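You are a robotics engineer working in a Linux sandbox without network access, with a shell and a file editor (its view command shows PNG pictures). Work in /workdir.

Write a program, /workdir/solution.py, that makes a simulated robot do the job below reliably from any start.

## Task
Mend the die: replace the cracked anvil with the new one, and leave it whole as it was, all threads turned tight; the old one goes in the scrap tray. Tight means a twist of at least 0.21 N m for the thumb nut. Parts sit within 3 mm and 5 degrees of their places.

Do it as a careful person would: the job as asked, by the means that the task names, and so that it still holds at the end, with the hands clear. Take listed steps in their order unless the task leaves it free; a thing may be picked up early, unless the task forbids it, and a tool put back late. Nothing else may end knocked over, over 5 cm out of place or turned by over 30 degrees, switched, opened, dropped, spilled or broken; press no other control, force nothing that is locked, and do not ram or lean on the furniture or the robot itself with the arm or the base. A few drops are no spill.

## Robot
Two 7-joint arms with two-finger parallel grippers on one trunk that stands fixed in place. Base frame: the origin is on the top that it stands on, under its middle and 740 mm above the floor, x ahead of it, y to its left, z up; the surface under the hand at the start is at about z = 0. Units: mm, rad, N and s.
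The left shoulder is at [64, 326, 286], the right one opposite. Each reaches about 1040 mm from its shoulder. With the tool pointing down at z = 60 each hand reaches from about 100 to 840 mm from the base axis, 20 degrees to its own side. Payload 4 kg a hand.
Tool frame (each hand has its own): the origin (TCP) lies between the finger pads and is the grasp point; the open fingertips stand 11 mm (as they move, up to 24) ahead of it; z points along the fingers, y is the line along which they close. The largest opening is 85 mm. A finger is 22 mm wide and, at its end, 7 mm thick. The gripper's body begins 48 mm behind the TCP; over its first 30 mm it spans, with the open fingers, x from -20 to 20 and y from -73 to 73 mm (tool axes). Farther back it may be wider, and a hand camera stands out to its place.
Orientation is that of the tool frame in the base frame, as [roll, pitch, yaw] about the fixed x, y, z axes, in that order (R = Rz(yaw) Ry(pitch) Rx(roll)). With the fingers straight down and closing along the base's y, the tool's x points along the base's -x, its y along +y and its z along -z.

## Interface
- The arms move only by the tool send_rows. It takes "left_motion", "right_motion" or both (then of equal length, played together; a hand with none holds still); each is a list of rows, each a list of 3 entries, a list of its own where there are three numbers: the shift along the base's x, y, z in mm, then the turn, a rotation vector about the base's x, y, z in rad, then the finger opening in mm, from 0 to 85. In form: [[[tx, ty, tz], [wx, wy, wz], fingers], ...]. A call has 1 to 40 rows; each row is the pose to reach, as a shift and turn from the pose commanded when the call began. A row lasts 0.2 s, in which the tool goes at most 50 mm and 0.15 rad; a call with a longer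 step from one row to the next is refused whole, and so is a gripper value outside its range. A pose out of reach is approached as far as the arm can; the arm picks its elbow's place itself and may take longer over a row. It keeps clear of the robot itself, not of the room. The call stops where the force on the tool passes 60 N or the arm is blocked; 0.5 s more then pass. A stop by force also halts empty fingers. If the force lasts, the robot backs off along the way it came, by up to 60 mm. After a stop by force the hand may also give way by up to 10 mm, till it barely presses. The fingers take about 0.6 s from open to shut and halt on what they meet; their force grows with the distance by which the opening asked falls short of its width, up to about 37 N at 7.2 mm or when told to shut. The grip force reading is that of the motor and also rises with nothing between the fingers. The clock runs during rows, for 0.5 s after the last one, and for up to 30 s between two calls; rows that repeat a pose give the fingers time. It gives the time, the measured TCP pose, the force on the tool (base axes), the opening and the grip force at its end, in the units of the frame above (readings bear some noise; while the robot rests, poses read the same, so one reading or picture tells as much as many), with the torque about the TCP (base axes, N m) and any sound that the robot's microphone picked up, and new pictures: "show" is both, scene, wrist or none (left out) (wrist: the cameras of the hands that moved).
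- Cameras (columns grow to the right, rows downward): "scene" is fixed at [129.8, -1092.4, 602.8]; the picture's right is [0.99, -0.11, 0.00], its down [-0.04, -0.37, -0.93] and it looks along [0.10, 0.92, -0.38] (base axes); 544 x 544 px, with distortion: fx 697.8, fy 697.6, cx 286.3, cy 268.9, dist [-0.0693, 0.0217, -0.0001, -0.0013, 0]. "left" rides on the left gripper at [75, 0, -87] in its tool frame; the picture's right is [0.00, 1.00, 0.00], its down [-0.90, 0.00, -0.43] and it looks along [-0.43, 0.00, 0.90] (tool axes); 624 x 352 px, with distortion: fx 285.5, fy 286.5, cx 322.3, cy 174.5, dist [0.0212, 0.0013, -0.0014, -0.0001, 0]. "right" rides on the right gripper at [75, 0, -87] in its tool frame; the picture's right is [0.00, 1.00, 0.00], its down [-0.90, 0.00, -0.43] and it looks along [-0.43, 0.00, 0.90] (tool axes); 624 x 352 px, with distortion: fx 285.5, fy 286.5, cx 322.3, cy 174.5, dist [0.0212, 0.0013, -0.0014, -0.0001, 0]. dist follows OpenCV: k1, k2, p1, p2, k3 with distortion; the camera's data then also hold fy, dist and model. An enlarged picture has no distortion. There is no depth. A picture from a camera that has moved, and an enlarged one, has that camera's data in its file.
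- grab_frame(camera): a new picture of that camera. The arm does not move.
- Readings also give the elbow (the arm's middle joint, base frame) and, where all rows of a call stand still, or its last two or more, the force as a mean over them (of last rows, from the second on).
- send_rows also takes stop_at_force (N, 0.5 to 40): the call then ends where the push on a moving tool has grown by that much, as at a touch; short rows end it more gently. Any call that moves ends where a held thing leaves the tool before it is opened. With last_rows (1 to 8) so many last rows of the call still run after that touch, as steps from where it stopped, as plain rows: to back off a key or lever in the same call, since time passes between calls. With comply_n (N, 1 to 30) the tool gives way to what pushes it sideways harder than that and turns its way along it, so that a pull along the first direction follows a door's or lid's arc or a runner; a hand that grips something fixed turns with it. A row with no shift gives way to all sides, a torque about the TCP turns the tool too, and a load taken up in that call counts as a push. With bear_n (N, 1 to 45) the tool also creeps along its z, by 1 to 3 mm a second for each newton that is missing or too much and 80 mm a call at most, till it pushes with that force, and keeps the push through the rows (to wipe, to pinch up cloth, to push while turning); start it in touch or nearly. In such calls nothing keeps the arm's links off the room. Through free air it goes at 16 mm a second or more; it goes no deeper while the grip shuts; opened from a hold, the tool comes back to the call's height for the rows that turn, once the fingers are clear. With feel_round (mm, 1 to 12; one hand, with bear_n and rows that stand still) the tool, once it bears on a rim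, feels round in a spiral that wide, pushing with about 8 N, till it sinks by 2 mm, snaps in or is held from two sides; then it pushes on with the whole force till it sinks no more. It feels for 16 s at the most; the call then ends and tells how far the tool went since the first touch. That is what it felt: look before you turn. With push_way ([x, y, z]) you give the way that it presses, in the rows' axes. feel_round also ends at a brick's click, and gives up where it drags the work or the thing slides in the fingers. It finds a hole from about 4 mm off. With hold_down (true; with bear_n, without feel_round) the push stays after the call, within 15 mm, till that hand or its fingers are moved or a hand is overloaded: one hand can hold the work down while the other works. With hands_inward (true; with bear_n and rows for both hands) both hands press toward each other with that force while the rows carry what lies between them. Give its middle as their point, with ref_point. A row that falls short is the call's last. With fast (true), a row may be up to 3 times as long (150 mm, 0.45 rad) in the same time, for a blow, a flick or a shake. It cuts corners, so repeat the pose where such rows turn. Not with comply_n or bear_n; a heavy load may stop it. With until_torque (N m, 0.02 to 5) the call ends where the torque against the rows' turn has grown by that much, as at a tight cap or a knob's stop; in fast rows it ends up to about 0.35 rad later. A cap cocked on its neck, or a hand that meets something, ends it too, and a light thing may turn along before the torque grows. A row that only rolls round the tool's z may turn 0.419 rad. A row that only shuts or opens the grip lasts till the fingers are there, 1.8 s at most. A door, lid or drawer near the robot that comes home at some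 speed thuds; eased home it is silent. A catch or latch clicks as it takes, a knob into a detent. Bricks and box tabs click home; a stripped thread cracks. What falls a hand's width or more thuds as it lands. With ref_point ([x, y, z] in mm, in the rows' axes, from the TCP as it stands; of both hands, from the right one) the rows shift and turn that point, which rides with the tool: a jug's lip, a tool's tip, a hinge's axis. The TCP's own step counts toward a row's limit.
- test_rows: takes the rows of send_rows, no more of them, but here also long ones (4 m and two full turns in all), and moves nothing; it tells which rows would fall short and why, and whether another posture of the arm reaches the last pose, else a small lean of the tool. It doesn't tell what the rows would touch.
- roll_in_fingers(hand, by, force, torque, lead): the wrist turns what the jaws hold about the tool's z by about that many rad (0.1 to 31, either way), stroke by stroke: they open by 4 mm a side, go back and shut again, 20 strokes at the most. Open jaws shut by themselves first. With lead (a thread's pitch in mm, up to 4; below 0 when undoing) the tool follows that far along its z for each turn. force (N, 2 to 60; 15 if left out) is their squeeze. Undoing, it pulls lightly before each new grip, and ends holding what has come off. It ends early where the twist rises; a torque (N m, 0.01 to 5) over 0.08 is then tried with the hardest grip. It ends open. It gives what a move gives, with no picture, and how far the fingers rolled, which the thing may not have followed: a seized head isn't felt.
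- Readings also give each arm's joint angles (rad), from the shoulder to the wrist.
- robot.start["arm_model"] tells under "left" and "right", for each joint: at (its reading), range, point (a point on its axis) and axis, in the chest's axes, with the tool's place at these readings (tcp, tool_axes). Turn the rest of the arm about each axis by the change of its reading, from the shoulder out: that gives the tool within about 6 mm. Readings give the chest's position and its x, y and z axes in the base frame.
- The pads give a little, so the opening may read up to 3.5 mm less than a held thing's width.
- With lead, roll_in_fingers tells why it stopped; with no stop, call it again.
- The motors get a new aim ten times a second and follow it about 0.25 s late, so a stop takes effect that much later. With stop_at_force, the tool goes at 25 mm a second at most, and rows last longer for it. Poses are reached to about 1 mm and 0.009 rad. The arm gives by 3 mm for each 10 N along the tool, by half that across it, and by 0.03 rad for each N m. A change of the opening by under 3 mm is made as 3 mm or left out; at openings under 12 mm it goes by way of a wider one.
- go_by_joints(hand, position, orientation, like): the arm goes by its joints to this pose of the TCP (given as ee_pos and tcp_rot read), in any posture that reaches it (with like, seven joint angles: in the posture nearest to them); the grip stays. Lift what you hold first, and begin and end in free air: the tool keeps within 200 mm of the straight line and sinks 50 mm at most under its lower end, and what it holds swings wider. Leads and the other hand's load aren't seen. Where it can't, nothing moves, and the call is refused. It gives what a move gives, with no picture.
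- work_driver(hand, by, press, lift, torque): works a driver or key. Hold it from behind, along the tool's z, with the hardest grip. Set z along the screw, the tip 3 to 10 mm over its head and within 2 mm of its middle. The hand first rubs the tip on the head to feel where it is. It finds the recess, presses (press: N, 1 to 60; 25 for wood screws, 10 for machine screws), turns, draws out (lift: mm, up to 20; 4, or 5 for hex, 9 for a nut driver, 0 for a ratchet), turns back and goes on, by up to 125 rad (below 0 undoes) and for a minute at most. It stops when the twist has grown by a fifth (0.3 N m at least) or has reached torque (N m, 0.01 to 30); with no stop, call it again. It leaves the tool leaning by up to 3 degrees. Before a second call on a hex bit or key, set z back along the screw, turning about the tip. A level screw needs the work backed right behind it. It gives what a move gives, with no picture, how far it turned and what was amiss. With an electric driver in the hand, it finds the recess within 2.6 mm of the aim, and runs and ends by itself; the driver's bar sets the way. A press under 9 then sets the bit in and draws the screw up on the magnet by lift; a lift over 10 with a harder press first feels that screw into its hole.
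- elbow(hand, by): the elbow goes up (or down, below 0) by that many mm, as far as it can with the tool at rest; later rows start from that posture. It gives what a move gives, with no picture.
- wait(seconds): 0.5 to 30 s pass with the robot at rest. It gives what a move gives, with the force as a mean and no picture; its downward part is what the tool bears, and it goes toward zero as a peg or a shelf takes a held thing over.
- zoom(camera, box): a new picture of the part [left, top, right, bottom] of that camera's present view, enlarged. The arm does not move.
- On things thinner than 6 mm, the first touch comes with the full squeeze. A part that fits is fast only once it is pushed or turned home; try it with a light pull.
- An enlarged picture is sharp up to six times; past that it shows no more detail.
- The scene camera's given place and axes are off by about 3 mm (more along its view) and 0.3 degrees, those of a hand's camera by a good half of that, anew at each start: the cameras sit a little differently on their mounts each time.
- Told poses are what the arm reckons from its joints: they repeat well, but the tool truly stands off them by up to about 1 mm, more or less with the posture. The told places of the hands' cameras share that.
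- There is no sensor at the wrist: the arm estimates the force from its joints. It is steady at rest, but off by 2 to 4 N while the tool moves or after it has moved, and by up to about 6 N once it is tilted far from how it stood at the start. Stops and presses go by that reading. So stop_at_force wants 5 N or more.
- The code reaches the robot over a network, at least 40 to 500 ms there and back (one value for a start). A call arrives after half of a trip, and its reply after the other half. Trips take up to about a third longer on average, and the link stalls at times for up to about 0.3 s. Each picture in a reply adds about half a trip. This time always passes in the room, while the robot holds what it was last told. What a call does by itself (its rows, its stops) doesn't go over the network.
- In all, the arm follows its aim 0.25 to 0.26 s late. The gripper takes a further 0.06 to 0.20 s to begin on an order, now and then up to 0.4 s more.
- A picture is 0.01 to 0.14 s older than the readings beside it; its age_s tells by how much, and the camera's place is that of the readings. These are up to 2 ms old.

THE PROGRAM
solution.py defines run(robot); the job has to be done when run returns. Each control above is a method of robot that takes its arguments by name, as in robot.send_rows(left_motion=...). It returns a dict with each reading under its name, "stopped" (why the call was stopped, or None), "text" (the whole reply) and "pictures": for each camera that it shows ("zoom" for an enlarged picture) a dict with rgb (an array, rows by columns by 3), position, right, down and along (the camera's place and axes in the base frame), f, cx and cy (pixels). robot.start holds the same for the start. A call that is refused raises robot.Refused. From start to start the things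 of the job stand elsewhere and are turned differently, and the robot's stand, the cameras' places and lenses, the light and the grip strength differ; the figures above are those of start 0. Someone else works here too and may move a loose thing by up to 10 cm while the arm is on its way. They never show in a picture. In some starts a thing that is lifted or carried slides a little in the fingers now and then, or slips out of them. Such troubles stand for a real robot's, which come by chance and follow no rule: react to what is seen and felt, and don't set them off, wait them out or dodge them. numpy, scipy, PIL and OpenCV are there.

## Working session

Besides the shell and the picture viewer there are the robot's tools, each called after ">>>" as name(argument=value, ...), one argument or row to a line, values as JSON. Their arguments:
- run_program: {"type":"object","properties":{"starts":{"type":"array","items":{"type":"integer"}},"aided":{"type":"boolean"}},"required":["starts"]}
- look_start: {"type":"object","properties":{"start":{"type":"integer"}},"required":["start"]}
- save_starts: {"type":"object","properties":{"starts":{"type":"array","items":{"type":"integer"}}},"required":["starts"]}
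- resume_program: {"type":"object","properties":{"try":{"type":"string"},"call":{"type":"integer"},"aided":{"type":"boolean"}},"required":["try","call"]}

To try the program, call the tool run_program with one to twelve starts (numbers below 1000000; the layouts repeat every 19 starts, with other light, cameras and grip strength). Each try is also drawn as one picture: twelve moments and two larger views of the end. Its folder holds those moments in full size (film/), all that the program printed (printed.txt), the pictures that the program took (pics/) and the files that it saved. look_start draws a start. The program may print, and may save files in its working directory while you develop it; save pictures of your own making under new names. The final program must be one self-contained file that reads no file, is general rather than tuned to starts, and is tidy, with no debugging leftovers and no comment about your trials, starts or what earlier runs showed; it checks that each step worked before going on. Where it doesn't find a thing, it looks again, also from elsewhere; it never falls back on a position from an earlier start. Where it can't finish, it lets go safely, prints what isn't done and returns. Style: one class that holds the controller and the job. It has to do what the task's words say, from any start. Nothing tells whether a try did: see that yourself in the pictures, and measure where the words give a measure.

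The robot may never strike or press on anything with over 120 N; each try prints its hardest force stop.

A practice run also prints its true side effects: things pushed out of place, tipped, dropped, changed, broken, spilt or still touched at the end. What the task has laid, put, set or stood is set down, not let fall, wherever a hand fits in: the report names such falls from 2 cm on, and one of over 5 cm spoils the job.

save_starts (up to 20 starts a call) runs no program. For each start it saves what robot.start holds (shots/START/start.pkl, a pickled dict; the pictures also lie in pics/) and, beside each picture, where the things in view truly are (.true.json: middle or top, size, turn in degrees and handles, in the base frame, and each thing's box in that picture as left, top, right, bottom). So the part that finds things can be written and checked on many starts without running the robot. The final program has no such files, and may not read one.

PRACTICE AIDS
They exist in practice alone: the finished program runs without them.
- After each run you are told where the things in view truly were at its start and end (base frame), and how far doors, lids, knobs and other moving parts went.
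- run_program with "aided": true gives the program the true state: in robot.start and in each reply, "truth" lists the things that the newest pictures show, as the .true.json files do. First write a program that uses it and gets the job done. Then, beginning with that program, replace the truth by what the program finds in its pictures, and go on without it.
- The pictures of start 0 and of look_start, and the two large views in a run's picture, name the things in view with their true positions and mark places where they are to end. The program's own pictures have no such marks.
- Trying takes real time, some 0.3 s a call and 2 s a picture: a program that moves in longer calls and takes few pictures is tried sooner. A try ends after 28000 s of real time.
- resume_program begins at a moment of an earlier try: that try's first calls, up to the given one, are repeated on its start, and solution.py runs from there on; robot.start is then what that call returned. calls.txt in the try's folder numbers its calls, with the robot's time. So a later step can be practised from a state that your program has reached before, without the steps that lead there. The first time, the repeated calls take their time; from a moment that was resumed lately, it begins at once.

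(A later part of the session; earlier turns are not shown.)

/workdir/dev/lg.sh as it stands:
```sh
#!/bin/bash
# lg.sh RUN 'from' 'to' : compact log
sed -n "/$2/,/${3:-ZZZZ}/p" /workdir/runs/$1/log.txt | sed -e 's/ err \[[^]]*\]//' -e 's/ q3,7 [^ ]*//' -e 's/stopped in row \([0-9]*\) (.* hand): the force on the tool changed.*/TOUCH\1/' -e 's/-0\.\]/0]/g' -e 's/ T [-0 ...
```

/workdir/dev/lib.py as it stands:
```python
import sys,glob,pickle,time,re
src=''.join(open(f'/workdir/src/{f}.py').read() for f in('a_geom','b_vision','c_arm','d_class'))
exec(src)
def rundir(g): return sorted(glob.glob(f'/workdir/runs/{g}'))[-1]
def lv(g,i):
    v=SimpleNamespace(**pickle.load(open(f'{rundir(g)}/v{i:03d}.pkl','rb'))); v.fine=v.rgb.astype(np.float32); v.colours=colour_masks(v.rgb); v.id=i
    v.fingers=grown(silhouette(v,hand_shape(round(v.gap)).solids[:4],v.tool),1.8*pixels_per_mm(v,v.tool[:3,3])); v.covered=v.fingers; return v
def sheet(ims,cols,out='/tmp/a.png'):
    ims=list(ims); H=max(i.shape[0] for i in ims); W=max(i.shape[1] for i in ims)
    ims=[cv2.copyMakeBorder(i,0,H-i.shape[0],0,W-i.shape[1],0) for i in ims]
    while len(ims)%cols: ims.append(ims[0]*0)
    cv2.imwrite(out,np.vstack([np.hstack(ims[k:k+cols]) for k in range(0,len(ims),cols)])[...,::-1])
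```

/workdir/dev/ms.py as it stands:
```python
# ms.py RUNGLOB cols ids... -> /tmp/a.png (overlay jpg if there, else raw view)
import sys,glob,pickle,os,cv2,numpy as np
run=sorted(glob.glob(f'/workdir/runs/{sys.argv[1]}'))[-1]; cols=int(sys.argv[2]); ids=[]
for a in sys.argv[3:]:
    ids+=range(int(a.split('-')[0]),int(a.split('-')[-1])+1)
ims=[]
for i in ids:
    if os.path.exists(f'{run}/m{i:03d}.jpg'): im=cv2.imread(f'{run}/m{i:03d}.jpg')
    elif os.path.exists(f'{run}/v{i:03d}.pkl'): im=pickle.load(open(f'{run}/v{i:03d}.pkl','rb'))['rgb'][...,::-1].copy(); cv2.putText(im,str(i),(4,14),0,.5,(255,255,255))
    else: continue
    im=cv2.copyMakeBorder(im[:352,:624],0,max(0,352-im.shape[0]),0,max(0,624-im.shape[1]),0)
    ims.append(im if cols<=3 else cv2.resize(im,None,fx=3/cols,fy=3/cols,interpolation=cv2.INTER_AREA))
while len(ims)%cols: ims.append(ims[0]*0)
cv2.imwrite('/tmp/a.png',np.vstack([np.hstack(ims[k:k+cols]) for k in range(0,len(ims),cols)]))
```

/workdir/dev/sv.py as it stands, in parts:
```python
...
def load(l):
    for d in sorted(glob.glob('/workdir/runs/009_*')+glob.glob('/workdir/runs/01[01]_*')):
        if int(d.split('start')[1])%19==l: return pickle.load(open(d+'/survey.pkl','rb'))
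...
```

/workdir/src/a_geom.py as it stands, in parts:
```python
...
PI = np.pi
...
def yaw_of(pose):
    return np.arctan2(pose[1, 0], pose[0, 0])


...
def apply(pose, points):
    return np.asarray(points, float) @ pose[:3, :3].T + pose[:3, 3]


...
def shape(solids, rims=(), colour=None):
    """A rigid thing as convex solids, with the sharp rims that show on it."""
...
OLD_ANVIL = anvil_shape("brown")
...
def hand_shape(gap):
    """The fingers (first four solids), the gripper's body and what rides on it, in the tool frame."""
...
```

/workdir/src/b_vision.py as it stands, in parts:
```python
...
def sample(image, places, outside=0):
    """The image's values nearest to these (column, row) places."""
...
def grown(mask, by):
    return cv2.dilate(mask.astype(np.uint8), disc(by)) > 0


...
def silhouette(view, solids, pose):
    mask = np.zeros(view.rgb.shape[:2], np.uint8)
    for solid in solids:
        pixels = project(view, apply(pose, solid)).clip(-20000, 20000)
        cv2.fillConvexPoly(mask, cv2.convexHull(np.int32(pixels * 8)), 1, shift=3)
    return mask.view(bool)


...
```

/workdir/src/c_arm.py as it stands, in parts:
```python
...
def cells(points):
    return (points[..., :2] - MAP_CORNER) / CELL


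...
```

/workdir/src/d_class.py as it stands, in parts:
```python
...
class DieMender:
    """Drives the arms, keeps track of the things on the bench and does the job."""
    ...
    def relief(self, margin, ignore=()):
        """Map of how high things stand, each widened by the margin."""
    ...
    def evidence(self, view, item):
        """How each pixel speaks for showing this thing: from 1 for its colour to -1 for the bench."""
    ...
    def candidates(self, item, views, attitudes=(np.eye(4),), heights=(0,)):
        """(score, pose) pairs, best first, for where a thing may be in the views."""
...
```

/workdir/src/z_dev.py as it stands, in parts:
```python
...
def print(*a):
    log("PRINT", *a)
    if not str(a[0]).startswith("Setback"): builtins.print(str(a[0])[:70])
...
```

>>> run_program(
  starts=[6,0],
  aided=true,
)

```text
start 6: the program ran to its end; ended at 514 s after 244 calls; force stops 0; side effects: none; picture: runs/019_start6/film.png
truly, at the start (base frame, mm): die shoe middle [583.0, 89.0, 50.0], turned 139.0 degrees; anvil middle [439.0, -55.0, 14.0], turned 63.0 degrees; stripper plate middle [583.0, 89.0, 37.0], turned 139.0 degrees; die spring middle [630.0, 48.0, 56.0], turned 139.0 degrees; die spring middle [537.0, 130.0, 56.0], turned 139.0 degrees; punch plate middle [583.0, 89.0, 71.0], turned 139.0 degrees; thumb nut middle [630.0, 48.0, 94.0], turned 139.0 degrees; thumb nut middle [537.0, 130.0, 94.0], turned 139.0 degrees; cracked anvil middle [583.0, 89.0, 29.0], turned 139.0 degrees; scrap tray inside top [263.0, 153.0, 4.0], turned -148.0 degrees; die leaflet middle [550.0, -286.0, 133.0], turned -169.0 degrees; scrap tray middle [263.0, 153.0, 14.0], turned -148.0 degrees
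truly, at the end (base frame, mm): die shoe middle [583.0, 89.0, 50.0], turned 139.0 degrees; anvil middle [439.0, -55.0, 14.0], turned 63.0 degrees; stripper plate middle [583.0, 89.0, 37.0], turned 139.0 degrees; die spring middle [630.0, 48.0, 56.0], turned 139.0 degrees; die spring middle [537.0, 129.0, 56.0], turned 139.0 degrees; punch plate middle [440.0, 67.0, 15.0], turned 139.0 degrees; thumb nut middle [535.0, -27.0, 8.0], turned -46.0 degrees; thumb nut middle [620.0, 223.0, 8.0], turned -144.0 degrees; cracked anvil middle [583.0, 89.0, 30.0], turned 139.0 degrees; scrap tray inside top [263.0, 153.0, 4.0], turned -148.0 degrees
Not done: take off the spring 2, take off the spring 1, take off the s

start 0: the program ran to its end; ended at 1090 s after 522 calls; force stops 0; side effects: none; picture: runs/019_start0/film.png
truly, at the start (base frame, mm): die shoe middle [253.0, 86.0, 50.0], turned -118.0 degrees; anvil middle [104.0, -27.0, 14.0], turned 45.0 degrees; stripper plate middle [253.0, 86.0, 37.0], turned -118.0 degrees; die spring middle [282.0, 141.0, 56.0], turned -118.0 degrees; die spring middle [224.0, 31.0, 56.0], turned -118.0 degrees; punch plate middle [253.0, 86.0, 71.0], turned -118.0 degrees; thumb nut middle [282.0, 141.0, 94.0], turned -118.0 degrees; thumb nut middle [224.0, 31.0, 94.0], turned -118.0 degrees; cracked anvil middle [253.0, 86.0, 29.0], turned -118.0 degrees; scrap tray inside top [309.0, -168.0, 4.0], turned -150.0 degrees; die leaflet middle [551.0, -49.0, 133.0], turned -80.0 degrees; scrap tray middle [309.0, -168.0, 14.0], turned -150.0 degrees; stripper rest middle [195.0, 270.0, 6.0], turned -90.0 degrees; card block middle [370.0, 450.0, 7.0], turned -178.0 degrees
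truly, at the end (base frame, mm): die shoe middle [253.0, 86.0, 50.0], turned -118.0 degrees; anvil middle [254.0, 87.0, 30.0], turned 62.0 degrees; stripper plate middle [253.0, 87.0, 37.0], turned -118.0 degrees; die spring middle [283.0, 142.0, 56.0], turned -117.0 degrees; die spring middle [224.0, 31.0, 56.0], turned -119.0 degrees; punch plate middle [253.0, 86.0, 71.0], turned -119.0 degrees; thumb nut middle [283.0, 141.0, 94.0], turned -22.0 degrees; thumb nut middle [224.0, 32.0, 94.0], turned 112.0 degrees; cracked anvil middle [321.0, -168.0, 18.0], turned -151.0 degrees; scrap tray inside top [309.0, -168.0, 4.0], turned -150.0 degrees; card block middle [370.0, 450.0, 7.0], turned -178.0 degrees; alcohol dispenser middle [530.0, 670.0, 46.0], turned 176.0 degrees
The die is mended.
```

```bash
cd /workdir; grep -v "^#" runs/019_start6/log.txt | cut -c1-170 | sed -n 6,60p
```

```text
MEAS [5] die 0.91 [582.3,90.4,51.5,-41.1,0] true[583,89,50,139,0]
MEAS [6] die 0.87 [585.2,90,51.5,-41.1,0] true[583,89,50,139,0]
MEAS [7] die 0.89 [584.8,87,51.5,-41,0] true[583,89,50,139,0]
MEAS [8] die 0.87 [581.9,87.3,51.6,-41.1,0] true[583,89,50,139,0]
MEAS [5, 6, 7, 8] die 0.89 [583.5,88.7,50.5,-41.1,0] true[583,89,50,139,0] mount [0.5,1,1.8] [-1,0.3,0]
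STEP 2 take_off thumb nut 2 # 26 t66
GRASP thumb nut 2 60 left 0.88 29.50  lean 0 swing 0 0s
MEAS [9] die 0.88 [583.6,88.9,50.3,-41.1,0] true[583,89,50,139,0]
MEAS [11] thumb nut 2 0.87 [535.4,-28.5,48.5,-86,0.4] true[535,-28,50,-46,0]
MEAS [11] thumb nut 2 0.87 [535.5,-27.9,49.3,-86,0.1] true[535,-28,50,-46,0]
GRIP thumb nut 2 True [-1,0.1,0] 0.02
MEAS [12] thumb nut 2 0.86 [535.7,-27.3,8,-86.1,0] true[535,-27,8,-46,0]
STEP 3 take_off thumb nut 1 # 75 t195
GRASP thumb nut 1 63 left 0.11 29.50  lean 0 swing 0 0s
MEAS [13] die 0.88 [583.4,88.5,50.2,-41.1,0] true[583,89,50,139,0]
MEAS [15] thumb nut 1 0.74 [621.6,221.4,46.6,-40.8,0.4] true[620,223,49,-144,0]
MEAS [15] thumb nut 1 0.94 [620.8,222.5,48.5,-40.8,0.3] true[620,223,49,-144,0]
GRIP thumb nut 1 True [-1.2,0.2,-1.9] 0.10
MEAS [16] thumb nut 1 0.88 [619.8,223.1,8,-41.1,0] true[620,223,8,-144,0]
STEP 4 take_off punch plate # 136 t353
GRASP punch plate 12 left 0.16 50  lean 0 swing 0 0s
MEAS [17] die 0.98 [583.6,88.6,50.1,-41,0] true[583,89,50,139,0]
GRASP punch plate 4 left 0.03 50  lean 0 swing 0 0s
MEAS [19] punch plate 0.87 [440.4,67,55,-40.8,0.3] true[440,67,56,139,0]
MEAS [19] punch plate 0.99 [440.3,67.1,55.4,-40.8,0.3] true[440,67,56,139,0]
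GRIP punch plate True [0,-0.1,-0.4] -0.56
MEAS [20] punch plate 1.00 [440,66.4,14.9,-40.8,0] true[440,67,15,139,0]
STEP 5 take_off spring 2 # 155 t382
GRASP spring 2 7 left 1.30 22  lean 0 swing 0 0s
MEAS [21] die 0.89 [583.1,88.9,50.2,-41,0] true[583,89,50,139,0]
GRASP spring 2 0 0s
PRINT Setback: no hand can get at the spring 2.
GRASP spring 2 0 0s
GRASP spring 2 0 0s
PRINT Setback: no hand can get at the spring 2.
GRASP spring 2 0 0s
GRASP spring 2 0 0s
PRINT Setback: no hand can get at the spring 2.
GRASP spring 2 0 0s
GRASP spring 2 0 0s
PRINT Setback: no hand can get at the spring 2.
GRASP spring 2 0 0s
GRASP spring 2 0 0s
PRINT Setback: no hand can get at the spring 2.
GRASP spring 2 0 0s
GRASP spring 2 0 0s
PRINT Setback: no hand can get at the spring 2.
GRASP spring 2 0 0s
GRASP spring 2 0 0s
PRINT Setback: no hand can get at the spring 2.
PRINT Not done: take off the spring 2, take off the spring 1, take off the stripper plate, scrap the cracked anvil, put on the new anvil, put on the stripper plate, put o
END 513.50 244 cpu 14
```

```bash
cd /workdir; grep -v "^#" runs/019_start0/log.txt | cut -c1-150 | sed -n 6,200p
```

```text
MEAS [5] die 0.81 [251.8,85.8,52.1,61.9,0] true[253,86,50,-118,0]
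MEAS [6] die 0.83 [253.1,84.1,51.7,62.1,0] true[253,86,50,-118,0]
MEAS [7] die 0.86 [254.9,85.4,51.8,61.9,0] true[253,86,50,-118,0]
MEAS [8] die 0.87 [253.9,87.4,52.2,62.1,0] true[253,86,50,-118,0]
MEAS [5, 6, 7, 8] die 0.83 [253.4,85.7,50.5,62,0] true[253,86,50,-118,0] mount [-1,-2.1,0.8] [-2,-0.9,-0.2]
STEP 2 take_off thumb nut 2 # 26 t65
GRASP thumb nut 2 63 right 0.12 29.50  lean 0 swing 0 0s
MEAS [9] die 0.79 [253.5,86,50.5,62,0] true[253,86,50,-118,0]
MEAS [11] thumb nut 2 0.88 [369.4,67.7,47.9,17,0.3] true[369,68,48,58,0]
MEAS [11] thumb nut 2 0.94 [370.1,67.6,47.2,17,1] true[369,68,48,58,0]
GRIP thumb nut 2 True [-0.9,0.5,0] 0.00
MEAS [12] thumb nut 2 0.88 [368.9,67.4,8,17,0] true[368,68,8,58,0]
STEP 3 take_off thumb nut 1 # 75 t192
GRASP thumb nut 1 66 right 0.11 29.50  lean 0 swing 0 0s
MEAS [13] die 0.87 [253.4,85.8,50.4,62,0] true[253,86,50,-118,0]
MEAS [15] thumb nut 1 0.84 [334.6,-16.8,47.3,16.9,0.2] true[333,-16,49,59,0]
MEAS [15] thumb nut 1 0.90 [334,-16.7,48,16.9,0.2] true[333,-16,49,59,0]
GRIP thumb nut 1 True [-1.7,0.5,0] 0.02
MEAS [16] thumb nut 1 0.84 [331.9,-16.1,8,17,0] true[331,-16,8,59,0]
STEP 4 take_off punch plate # 124 t309
GRASP punch plate 12 right 0.11 50  lean 0 swing 0 0s
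MEAS [17] die 0.94 [253.4,85.8,50.3,62,0] true[253,86,50,-118,0]
GRASP punch plate 4 right 0.01 50  lean 0 swing 0 0s
MEAS [19] punch plate 0.83 [139.9,116.4,54.5,61.7,0.2] true[140,117,55,-118,0]
MEAS [19] punch plate 0.92 [139.9,116.2,55,61.7,0.5] true[140,117,55,-118,0]
GRIP punch plate True [0.2,-0.4,0] -0.03
MEAS [20] punch plate 0.99 [140.6,115.8,15.1,62,0] true[140,116,15,-118,0]
STEP 5 take_off spring 2 # 143 t336
GRASP spring 2 12 right 0.07 22  lean 0 swing 0 0s
MEAS [21] die 0.87 [253.6,86,50.5,62.1,0] true[253,86,50,-118,0]
GRASP spring 2 12 right 0.06 22  lean 0 swing 0 0s
MEAS [23] spring 2 0.98 [331.1,211.6,54.7,62,0.2] true[332,212,55,-117,0]
MEAS [23] spring 2 0.97 [329.4,210.5,53,62,1.8] true[332,212,55,-117,0]
GRIP spring 2 True [-1,-0.1,0] 0.04
MEAS [24] spring 2 0.84 [331.9,212.7,16,62.1,0] true[332,213,16,-117,0]
STEP 6 take_off spring 1 # 163 t364
GRASP spring 1 24 right 0.14 22  lean 0 swing 0 0s
MEAS [25] die 0.88 [253.5,85.6,50.3,62,0] true[253,86,50,-118,0]
GRASP spring 1 6 right 0.08 22  lean 0 swing 0 0s
MEAS [27] spring 1 0.98 [186.7,-28.3,57,61.8,0.1] true[187,-27,57,-118,0]
MEAS [27] spring 1 0.97 [185.2,-29.3,55.7,61.8,2.1] true[187,-27,57,-118,0]
GRIP spring 1 True [-0.7,0,-0.1] 0.01
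MEAS [28] spring 1 0.89 [188,-27.5,16,62,0] true[188,-27,16,-117,0]
STEP 7 take_off stripper plate # 183 t392
GRASP stripper plate 3 right 0.89 50  lean 0 swing 0 0s
MEAS [29] die 0.89 [253.6,85.8,50.3,62,0] true[253,86,50,-118,0]
GRASP stripper plate 1 right 0.86 50  lean 0 swing 0 0s
MEAS [31] stripper plate 0.99 [67.5,164.2,43.2,61.8,0.3] true[67,164,43,-118,0]
MEAS [31] stripper plate 0.99 [67.5,164.3,43.3,61.8,0.4] true[67,164,43,-118,0]
GRIP stripper plate True [0.1,0,-0.1] -0.07
MEAS [32] stripper plate 1.00 [68,164.3,2.9,62,0] true[68,165,3,-118,0]
STEP 8 scrap cracked anvil # 202 t418
GRASP cracked anvil 6 right 1.31 34 direct lean 0 swing 0 0s
MEAS [33] die 0.87 [253.7,85.7,50.3,62,0] true[253,86,50,-118,0]
GRASP cracked anvil 2 right 1.29 34 direct lean 0 swing 0 0s
CAND [34] scrap tray 0.78 [320.7,-170.4,14,118.6,0] ['0.78/0', '0.65/0', '0.65/0'] true[309,-168,14,-150,0] 0s
CAND [35] scrap tray 0.97 [308.7,-169.3,14,-149.4,0] ['0.97/0', '0.75/0', '0.75/0'] true[309,-168,14,-150,0] 0s
CAND [36] scrap tray 0.79 [319.4,-168.2,14,119.3,0] ['0.79/0', '0.65/0', '0.65/0'] true[309,-168,14,-150,0] 0s
MEAS [37] cracked anvil 0.57 [307.7,-170,56.2,30.4,0.2] true[308,-169,56,-150,0]
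MEAS [37] cracked anvil 0.67 [307.8,-170,56.6,30.4,0.8] true[308,-169,56,-150,0]
GRIP cracked anvil True [-0.7,-0.1,0] -0.03
CAND [38] cracked anvil 0.87 [319.3,-167.5,17.5,-148.6,180] ['0.87/180', '0.87/180', '0.80/180', '0.80/180'] true[321,-168,18,-151,0] 0s
STEP 9 put_on new anvil # 229 t450
GRASP new anvil 31 right 10.16 34  lean 30 swing 30 0s
MEAS [39] new anvil 0.78 [103.6,-28.2,13.4,44.9,0] true[104,-27,14,45,0]
GRASP new anvil 12 right 10.05 34  lean 20 swing 20 0s
MEAS [41] new anvil 0.59 [249.6,-64.2,54.8,-0.2,0.4] true[249,-64,56,0,0]
MEAS [41] new anvil 0.60 [250,-64.2,55.7,-0.2,4.2] true[249,-64,56,0,0]
GRIP new anvil True [-1.2,0.2,-0.1] -0.01
MEAS [42] new anvil 0.80 [248.2,-64.2,13.7,0,0] true[248,-64,14,0,0]
GRASP new anvil 177 right 1.00 34 direct lean 0 swing 0 0s
MEAS [43] new anvil 0.69 [247.4,-64.5,13.8,0.1,0] true[248,-64,14,0,0]
GRASP new anvil 81 right 0.85 34 direct lean 0 swing 0 0s
MEAS [44] new anvil 0.73 [253.5,85.7,51.1,61.8,0] true[254,86,51,62,0]
MEAS [44] new anvil 0.75 [253.6,85.7,51.1,61.8,0.4] true[254,86,51,62,0]
GRIP new anvil True [0,-0.2,0] 0.03
MEAS [45] new anvil 0.81 [253.9,85.4,29.2,62,0] true[254,86,30,62,0]
STEP 10 put_on stripper plate # 268 t516
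GRASP stripper plate 2 right 0.97 50 direct lean 0 swing 0 0s
MEAS [46] stripper plate 1.00 [68,164.5,2.7,62,0] true[68,165,3,-118,0]
GRASP stripper plate 2 right 0.95 50 direct lean 0 swing 0 0s
MEAS [47] stripper plate 0.90 [253.6,85.8,116,61.7,0] true[253,86,116,-118,0]
MEAS [47] stripper plate 0.92 [253.6,85.8,115.9,61.7,0.3] true[253,86,116,-118,0]
GRIP stripper plate True [-0.1,-0.2,0] -0.04
MEAS [48] stripper plate 0.97 [253.6,85.9,36.9,62,0] true[254,86,37,-118,0]
STEP 11 put_on spring 1 # 289 t546
GRASP spring 1 293 right 0.14 22 direct lean 0 swing 0 0s
MEAS [49] spring 1 0.84 [188.3,-27.5,16,62,0] true[188,-27,16,-117,0]
GRASP spring 1 132 right 0.14 22 direct lean 0 swing 0 0s
MEAS [50] spring 1 0.98 [224.4,30.9,128.9,61.8,0] true[225,32,129,-118,0]
MEAS [50] spring 1 0.98 [224.5,31,129,61.8,0.1] true[225,32,129,-118,0]
GRIP spring 1 True [-0.8,0,0] -0.00
MEAS [51] spring 1 0.75 [224.2,30.4,55.9,62,0] true[224,31,56,-119,0]
STEP 12 put_on spring 2 # 309 t573
GRASP spring 2 408 right 0.01 22 direct lean 0 swing 0 0s
MEAS [52] spring 2 0.74 [332.1,212.7,15.9,62.1,0] true[332,213,16,-117,0]
GRASP spring 2 201 right 0.01 22 direct lean 0 swing 0 0s
MEAS [53] spring 2 0.98 [282.4,140.5,128.1,61.8,0.4] true[282,141,128,-117,0]
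MEAS [53] spring 2 0.98 [282.3,140.3,127.8,61.8,0.4] true[282,141,128,-117,0]
GRIP spring 2 True [0.4,-0.2,0] -0.02
MEAS [54] spring 2 0.78 [282.8,141,56.2,62,0] true[283,141,56,-117,0]
STEP 13 put_on punch plate # 329 t601
GRASP punch plate 28 right 0.07 50 direct lean 0 swing 0 0s
MEAS [55] punch plate 1.00 [140.6,115.8,15,62,0] true[140,116,15,-118,0]
GRASP punch plate 20 right 0.06 50 direct lean 0 swing 0 0s
MEAS [56] punch plate 0.93 [252.7,84.9,111.2,61.8,0.2] true[253,85,111,-118,0]
MEAS [56] punch plate 0.96 [252.6,84.9,111.4,61.8,0.5] true[253,85,111,-118,0]
GRIP punch plate True [-0.5,-0.6,0] -0.04
MEAS [57] punch plate 1.00 [253.8,85.4,70.7,62,0] true[254,86,71,-118,0]
STEP 14 put_on thumb nut 1 # 349 t627
GRASP thumb nut 1 342 right 0.02 29.50 direct lean 0 swing 0 0s
MEAS [58] thumb nut 1 0.88 [331.2,-16.6,8,17,0] true[331,-16,8,59,0]
GRASP thumb nut 1 165 right 0.02 29.50 direct lean 0 swing 0 0s
MEAS [59] thumb nut 1 0.98 [224,30.9,120.7,39.2,0.3] true[224,32,121,81,1]
MEAS [59] thumb nut 1 0.94 [223.8,30.5,120.1,39.2,0.3] true[224,32,121,81,1]
GRIP thumb nut 1 True [-0.2,0.1,0] 0.01
MEAS [60] thumb nut 1 0.75 [224.5,31.4,101.9,62,0] true[224,32,101,81,0]
STEP 15 run_down thumb nut 1 # 369 t651
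MEAS [61] die 1.00 [253.8,86.1,50.5,62,0] true[253,86,50,-118,0]
STEP 16 put_on thumb nut 2 # 403 t743
GRASP thumb nut 2 297 right 0.15 29.50 direct lean 0 swing 0 0s
MEAS [62] thumb nut 2 0.88 [368,66.8,8,17,0] true[368,68,8,58,0]
GRASP thumb nut 2 144 right 0.03 29.50 direct lean 0 swing 0 0s
MEAS [63] thumb nut 2 0.96 [282.3,140.3,120.5,39.3,0.1] true[282,142,121,81,0]
MEAS [63] thumb nut 2 0.94 [282.3,140.2,120.4,39.3,0.1] true[282,142,121,81,0]
GRIP thumb nut 2 True [-0.3,0.1,0] 0.01
MEAS [64] thumb nut 2 0.77 [282.9,140.6,102.2,62,0] true[283,141,101,79,0]
STEP 17 run_down thumb nut 2 # 423 t770
MEAS [65] die 0.65 [253.8,85.3,50.6,61.9,0] true[253,86,50,-118,0]
STEP 18 tighten # 457 t861
MEAS [66] die 1.00 [253.7,85.7,50.6,61.9,0] true[253,86,50,-118,0]
MEAS [67] die 1.00 [253.6,85.8,50.5,61.9,0] true[253,86,50,-118,0]
MEAS [68] die 1.00 [253.7,85.5,50.5,61.9,0] true[253,86,50,-118,0]
MEAS [69] die 1.00 [253.3,85.5,50.4,61.9,0] true[253,86,50,-118,0]
MEAS [70] die 1.00 [253.8,85.7,50.5,61.9,0] true[253,86,50,-118,0]
MEAS [71] die 1.00 [253.3,85.7,50.4,61.9,0] true[253,86,50,-118,0]
STEP 19 check_die # 511 t1074
MEAS [72] punch plate 1.00 [253.6,85.4,70.7,61.4,0] true[253,86,71,-119,0]
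MEAS [73] thumb nut 1 0.72 [224.2,31.2,94.7,61.9,0] true[224,32,94,112,0]
MEAS [74] thumb nut 2 0.75 [283.2,140.4,94.6,61.9,0] true[283,141,94,-22,0]
PRINT The die is mended.
END 1089.50 522 cpu 30
```

```bash
cd /workdir; dev/lg.sh 019_start0 'STEP 18' 'STEP 19' | grep -A1 roll | grep -v "^--" | cut -c1-260; python dev/ms.py 019_start0 3 34-39 41 42 65
cat >> dev/lib.py <<'E'
import gzip
class Fake:
    Refused=Exception
    def __init__(s):
        s.start={f'{h}_{k}':v for h in('left','right') for k,v in(('ee_pos',[400,0,300]),('tcp_rot',[PI,0,0]),('finger_gap',85),('joint angles',[0]*7))}; s.start['pictures']={}
def state(g,k):
    st=pickle.load(gzip.open(f'{rundir(g)}/st{k:02d}.pkl')); d=DieMender(Fake())
    for key in "lenses hand aims openings mount_errors grip width free clutter".split(): setattr(d,key,st[key])
    d.clutter=d.clutter.astype(np.float32)
    for t,v in zip(d.things,st['things']): vars(t).update(v)
    return d
E
cd dev; python - <<'E'
from lib import *
d=state('019_start0',7); p=d.stripper; rel=d.relief(4,[p])
for h in p.shape.holds:
    if h.square:
        tool=p.pose@h.tool
        for e in(0,10):
            pts=apply(tool,hand_shape(round(h.width)+e).cloud); g=pts[:,2]-sample(rel,cells(pts)); k=g.argmin()
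            print(h.cost,e,g.min().round(1),apply(np.linalg.inv(d.shoe.pose),pts[k]).round(1),sample(d.clutter,cells(pts[k:k+1])))
E
```

```text
# 464 t904 r roll 0  [283,140.2,112.3,14.7,0.1] F [1.6,-0.1,1.3] g 44.00 fingers rolled: 4.8 strokes: 4 stopped: the twist at the wrist rose to the torque asked for
# 465 t904 r  1  [283,140.2,112.2,14.7,0.1] F [1.5,-0.2,1.3] g 44.00
# 473 t935 r roll 0  [224.3,30.6,112.8,-23.8,0.2] F [2.8,0.3,1.7] g 44.00 fingers rolled: 2.025 strokes: 3 stopped: the twist at the wrist rose to the torque asked for
# 474 t936 r  1  [224.4,30.6,112.7,-23.8,0.2] F [2.8,0.3,1.6] g 44.00
# 482 t982 r roll 0  [282.1,140.2,112.7,-45.6,0.4] F [0.9,-0.5,1.7] g 44.80 fingers rolled: 4.992 strokes: 4
# 483 t983 r  1  [282.1,140.2,112.6,-45.6,0.4] F [1,-0.6,1.7] g 44.80
# 491 t1008 r roll 0  [224.1,30.7,112.3,42,0.1] F [1.3,-0.4,1.5] g 44.80 fingers rolled: 0.367 strokes: 2 stopped: the twist at the wrist rose to the torque asked for
# 492 t1008 r  1  [224.1,30.7,112.3,42,0.1] F [1.3,-0.4,1.5] g 44.80
# 500 t1045 r roll 0  [283.2,140,112.1,-22.7,0.3] F [0.1,0.6,2.1] g 44.80 fingers rolled: 2.077 strokes: 4 stopped: the twist at the wrist rose to the torque asked for
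# 501 t1046 r  1  [283.2,140,112.1,-22.7,0.3] F [0.1,0.8,2.1] g 44.80
# 509 t1071 r roll 0  [224.9,31.7,112.4,38.7,0.3] F [2.2,0.7,0.1] g 44.80 fingers rolled: 0.384 strokes: 2 stopped: the twist at the wrist rose to the torque asked for
# 510 t1072 r  1  [224.9,31.7,112.5,38.7,0.3] F [2.2,0.7,0.1] g 44.80
0.0 0 5.0 [-11.  32.  29.] [0.]
0.0 10 7.0 [-11.  37.  31.] [0.]
0.855 0 10.7 [-11.   32.   34.7] [0.]
0.855 10 12.7 [-11.   37.   36.7] [0.]
0.0 0 5.0 [11. 32. 29.] [0.]
0.0 10 7.0 [11. 30. 31.] [0.]
0.855 0 10.7 [ 11.  -25.   34.7] [0.]
0.855 10 12.7 [ 11.  -30.   36.7] [0.]
```

View /tmp/a.png

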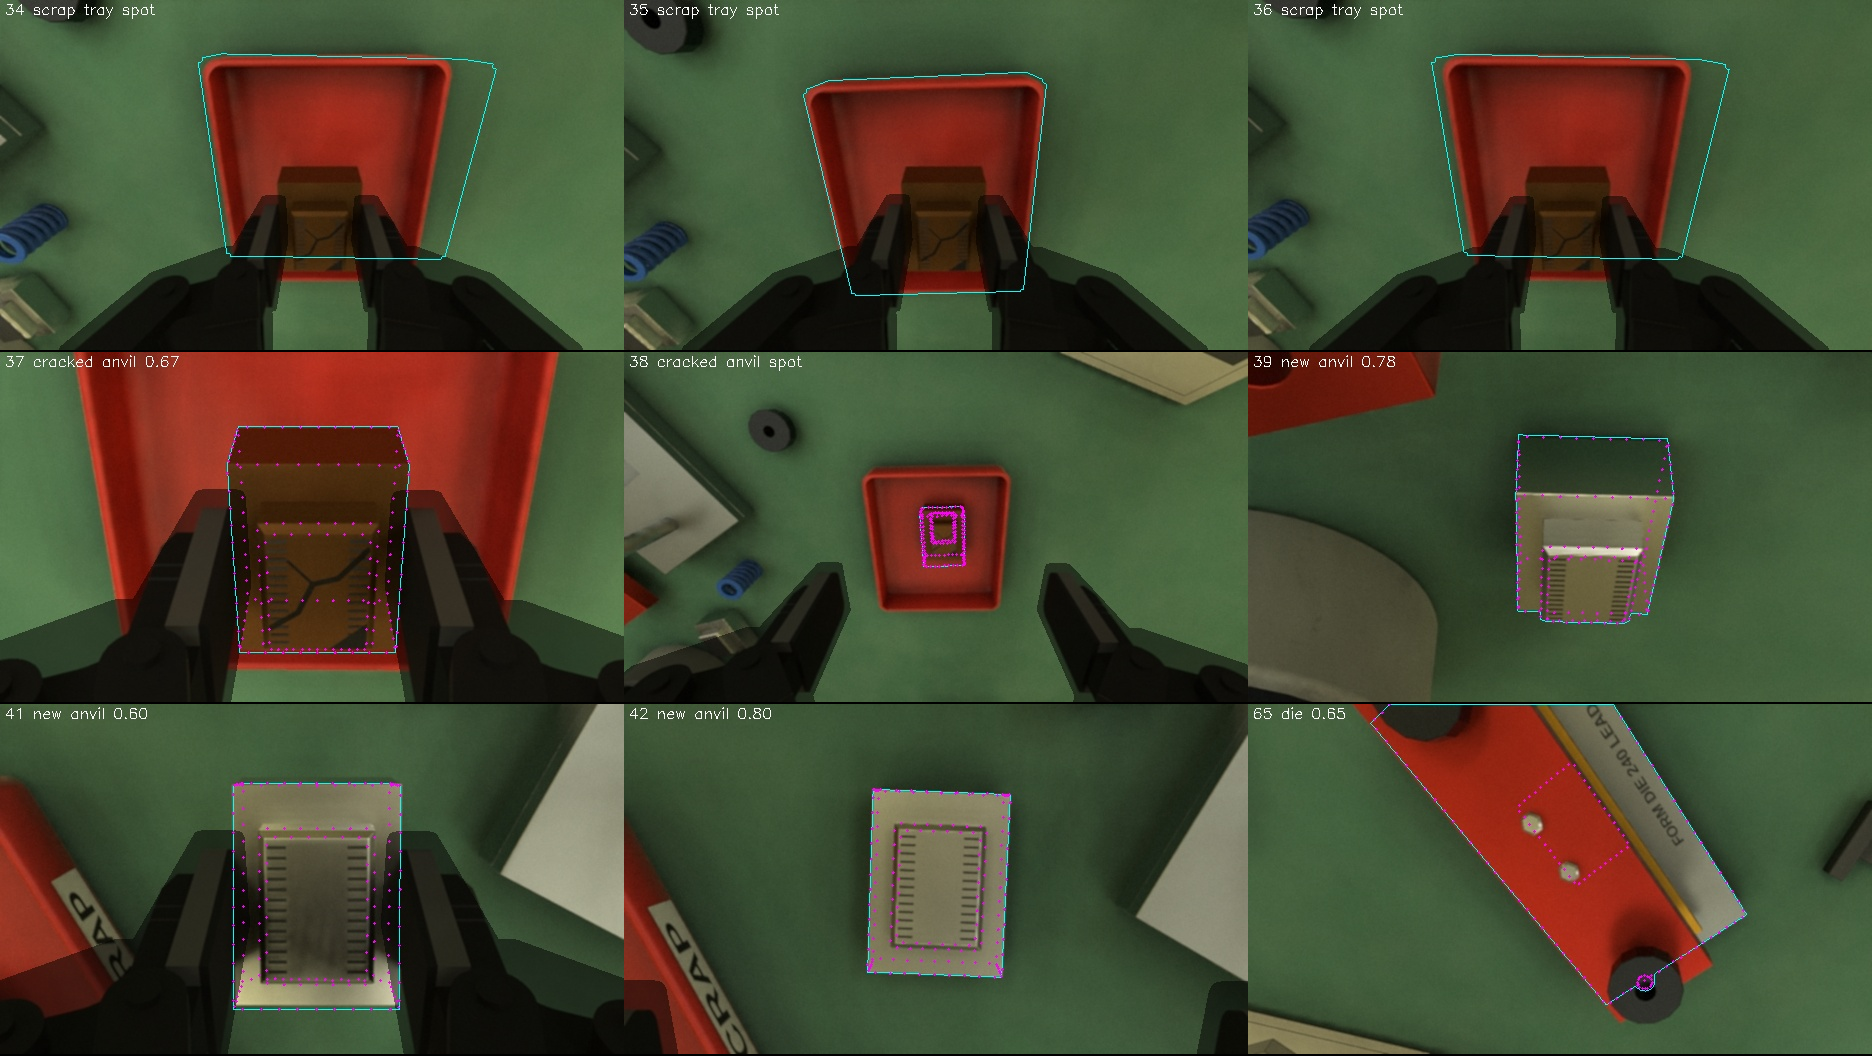

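```bash
cd /workdir/dev; python - <<'E'
from lib import *
for i in (60,61,63,64,65,66,67,68,69,70,71,72):
    v=lv('019_start0',i)
    print(i,[(t['name'][:5],t['centre'][2],t['yaw'],t['tilt']) for t in v.truth if t['name'] in('thumb nut','punch plate')])
print(v.truth[0])
d=state('019_start0',8); v=lv('019_start0',34)
for t in d.things: t.pose=v.poses[t.name]
d.old_anvil.on_die=False; d.held=d.old_anvil
v.covered=v.covered|grown(silhouette(v,OLD_ANVIL.solids,d.old_anvil.pose),8)
d.tray.last_seen=np.array([309,-168,0.])
for s,p in d.candidates(d.tray,[v]): print(round(s,2),p[:3,3].round(),np.degrees(yaw_of(p)).round())
w=d.evidence(v,d.tray); sheet([v.rgb,np.repeat(((w+1)*127).astype(np.uint8)[...,None],3,2)],2)
E
```

```text
60 [('punch', 71.0, -118.0, 0), ('thumb', 8.0, 58.0, 0), ('thumb', 101.0, 81.0, 0)]
61 [('punch', 71.0, -118.0, 0), ('thumb', 8.0, 58.0, 0), ('thumb', 101.0, 81.0, 0)]
63 [('punch', 71.0, -118.0, 0), ('thumb', 121.0, 81.0, 0), ('thumb', 94.0, -113.0, 0)]
64 [('punch', 71.0, -118.0, 0), ('thumb', 101.0, 79.0, 0), ('thumb', 94.0, -113.0, 0)]
65 [('punch', 71.0, -118.0, 0), ('thumb', 101.0, 79.0, 0), ('thumb', 94.0, -113.0, 0)]
66 [('punch', 71.0, -118.0, 0), ('thumb', 94.0, -113.0, 0), ('thumb', 94.0, -113.0, 0)]
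67 [('punch', 71.0, -118.0, 0), ('thumb', 94.0, -21.0, 0), ('thumb', 94.0, -112.0, 0)]
68 [('punch', 71.0, -119.0, 0), ('thumb', 94.0, -21.0, 0), ('thumb', 94.0, 120.0, 0)]
69 [('punch', 71.0, -119.0, 0), ('thumb', 94.0, -21.0, 0), ('thumb', 94.0, 120.0, 0)]
70 [('punch', 71.0, -119.0, 0), ('thumb', 94.0, -21.0, 0), ('thumb', 94.0, 114.0, 0)]
71 [('punch', 71.0, -119.0, 0), ('thumb', 94.0, -22.0, 0), ('thumb', 94.0, 114.0, 0)]
72 [('punch', 71.0, -119.0, 0), ('thumb', 94.0, -22.0, 0), ('thumb', 94.0, 112.0, 0)]
{'name': 'die shoe', 'centre': [253.0, 86.0, 50.0], 'size': [180.0, 96.0, 100.0], 'yaw': -118.0, 'tilt': 0, 'foot_top_z': [0.0, 101.0]}
0.97 [ 309. -168.    0.] 30.0
0.97 [ 309. -168.    0.] -150.0
0.78 [ 321. -170.    0.] 119.0
0.78 [ 321. -170.    0.] -61.0
```

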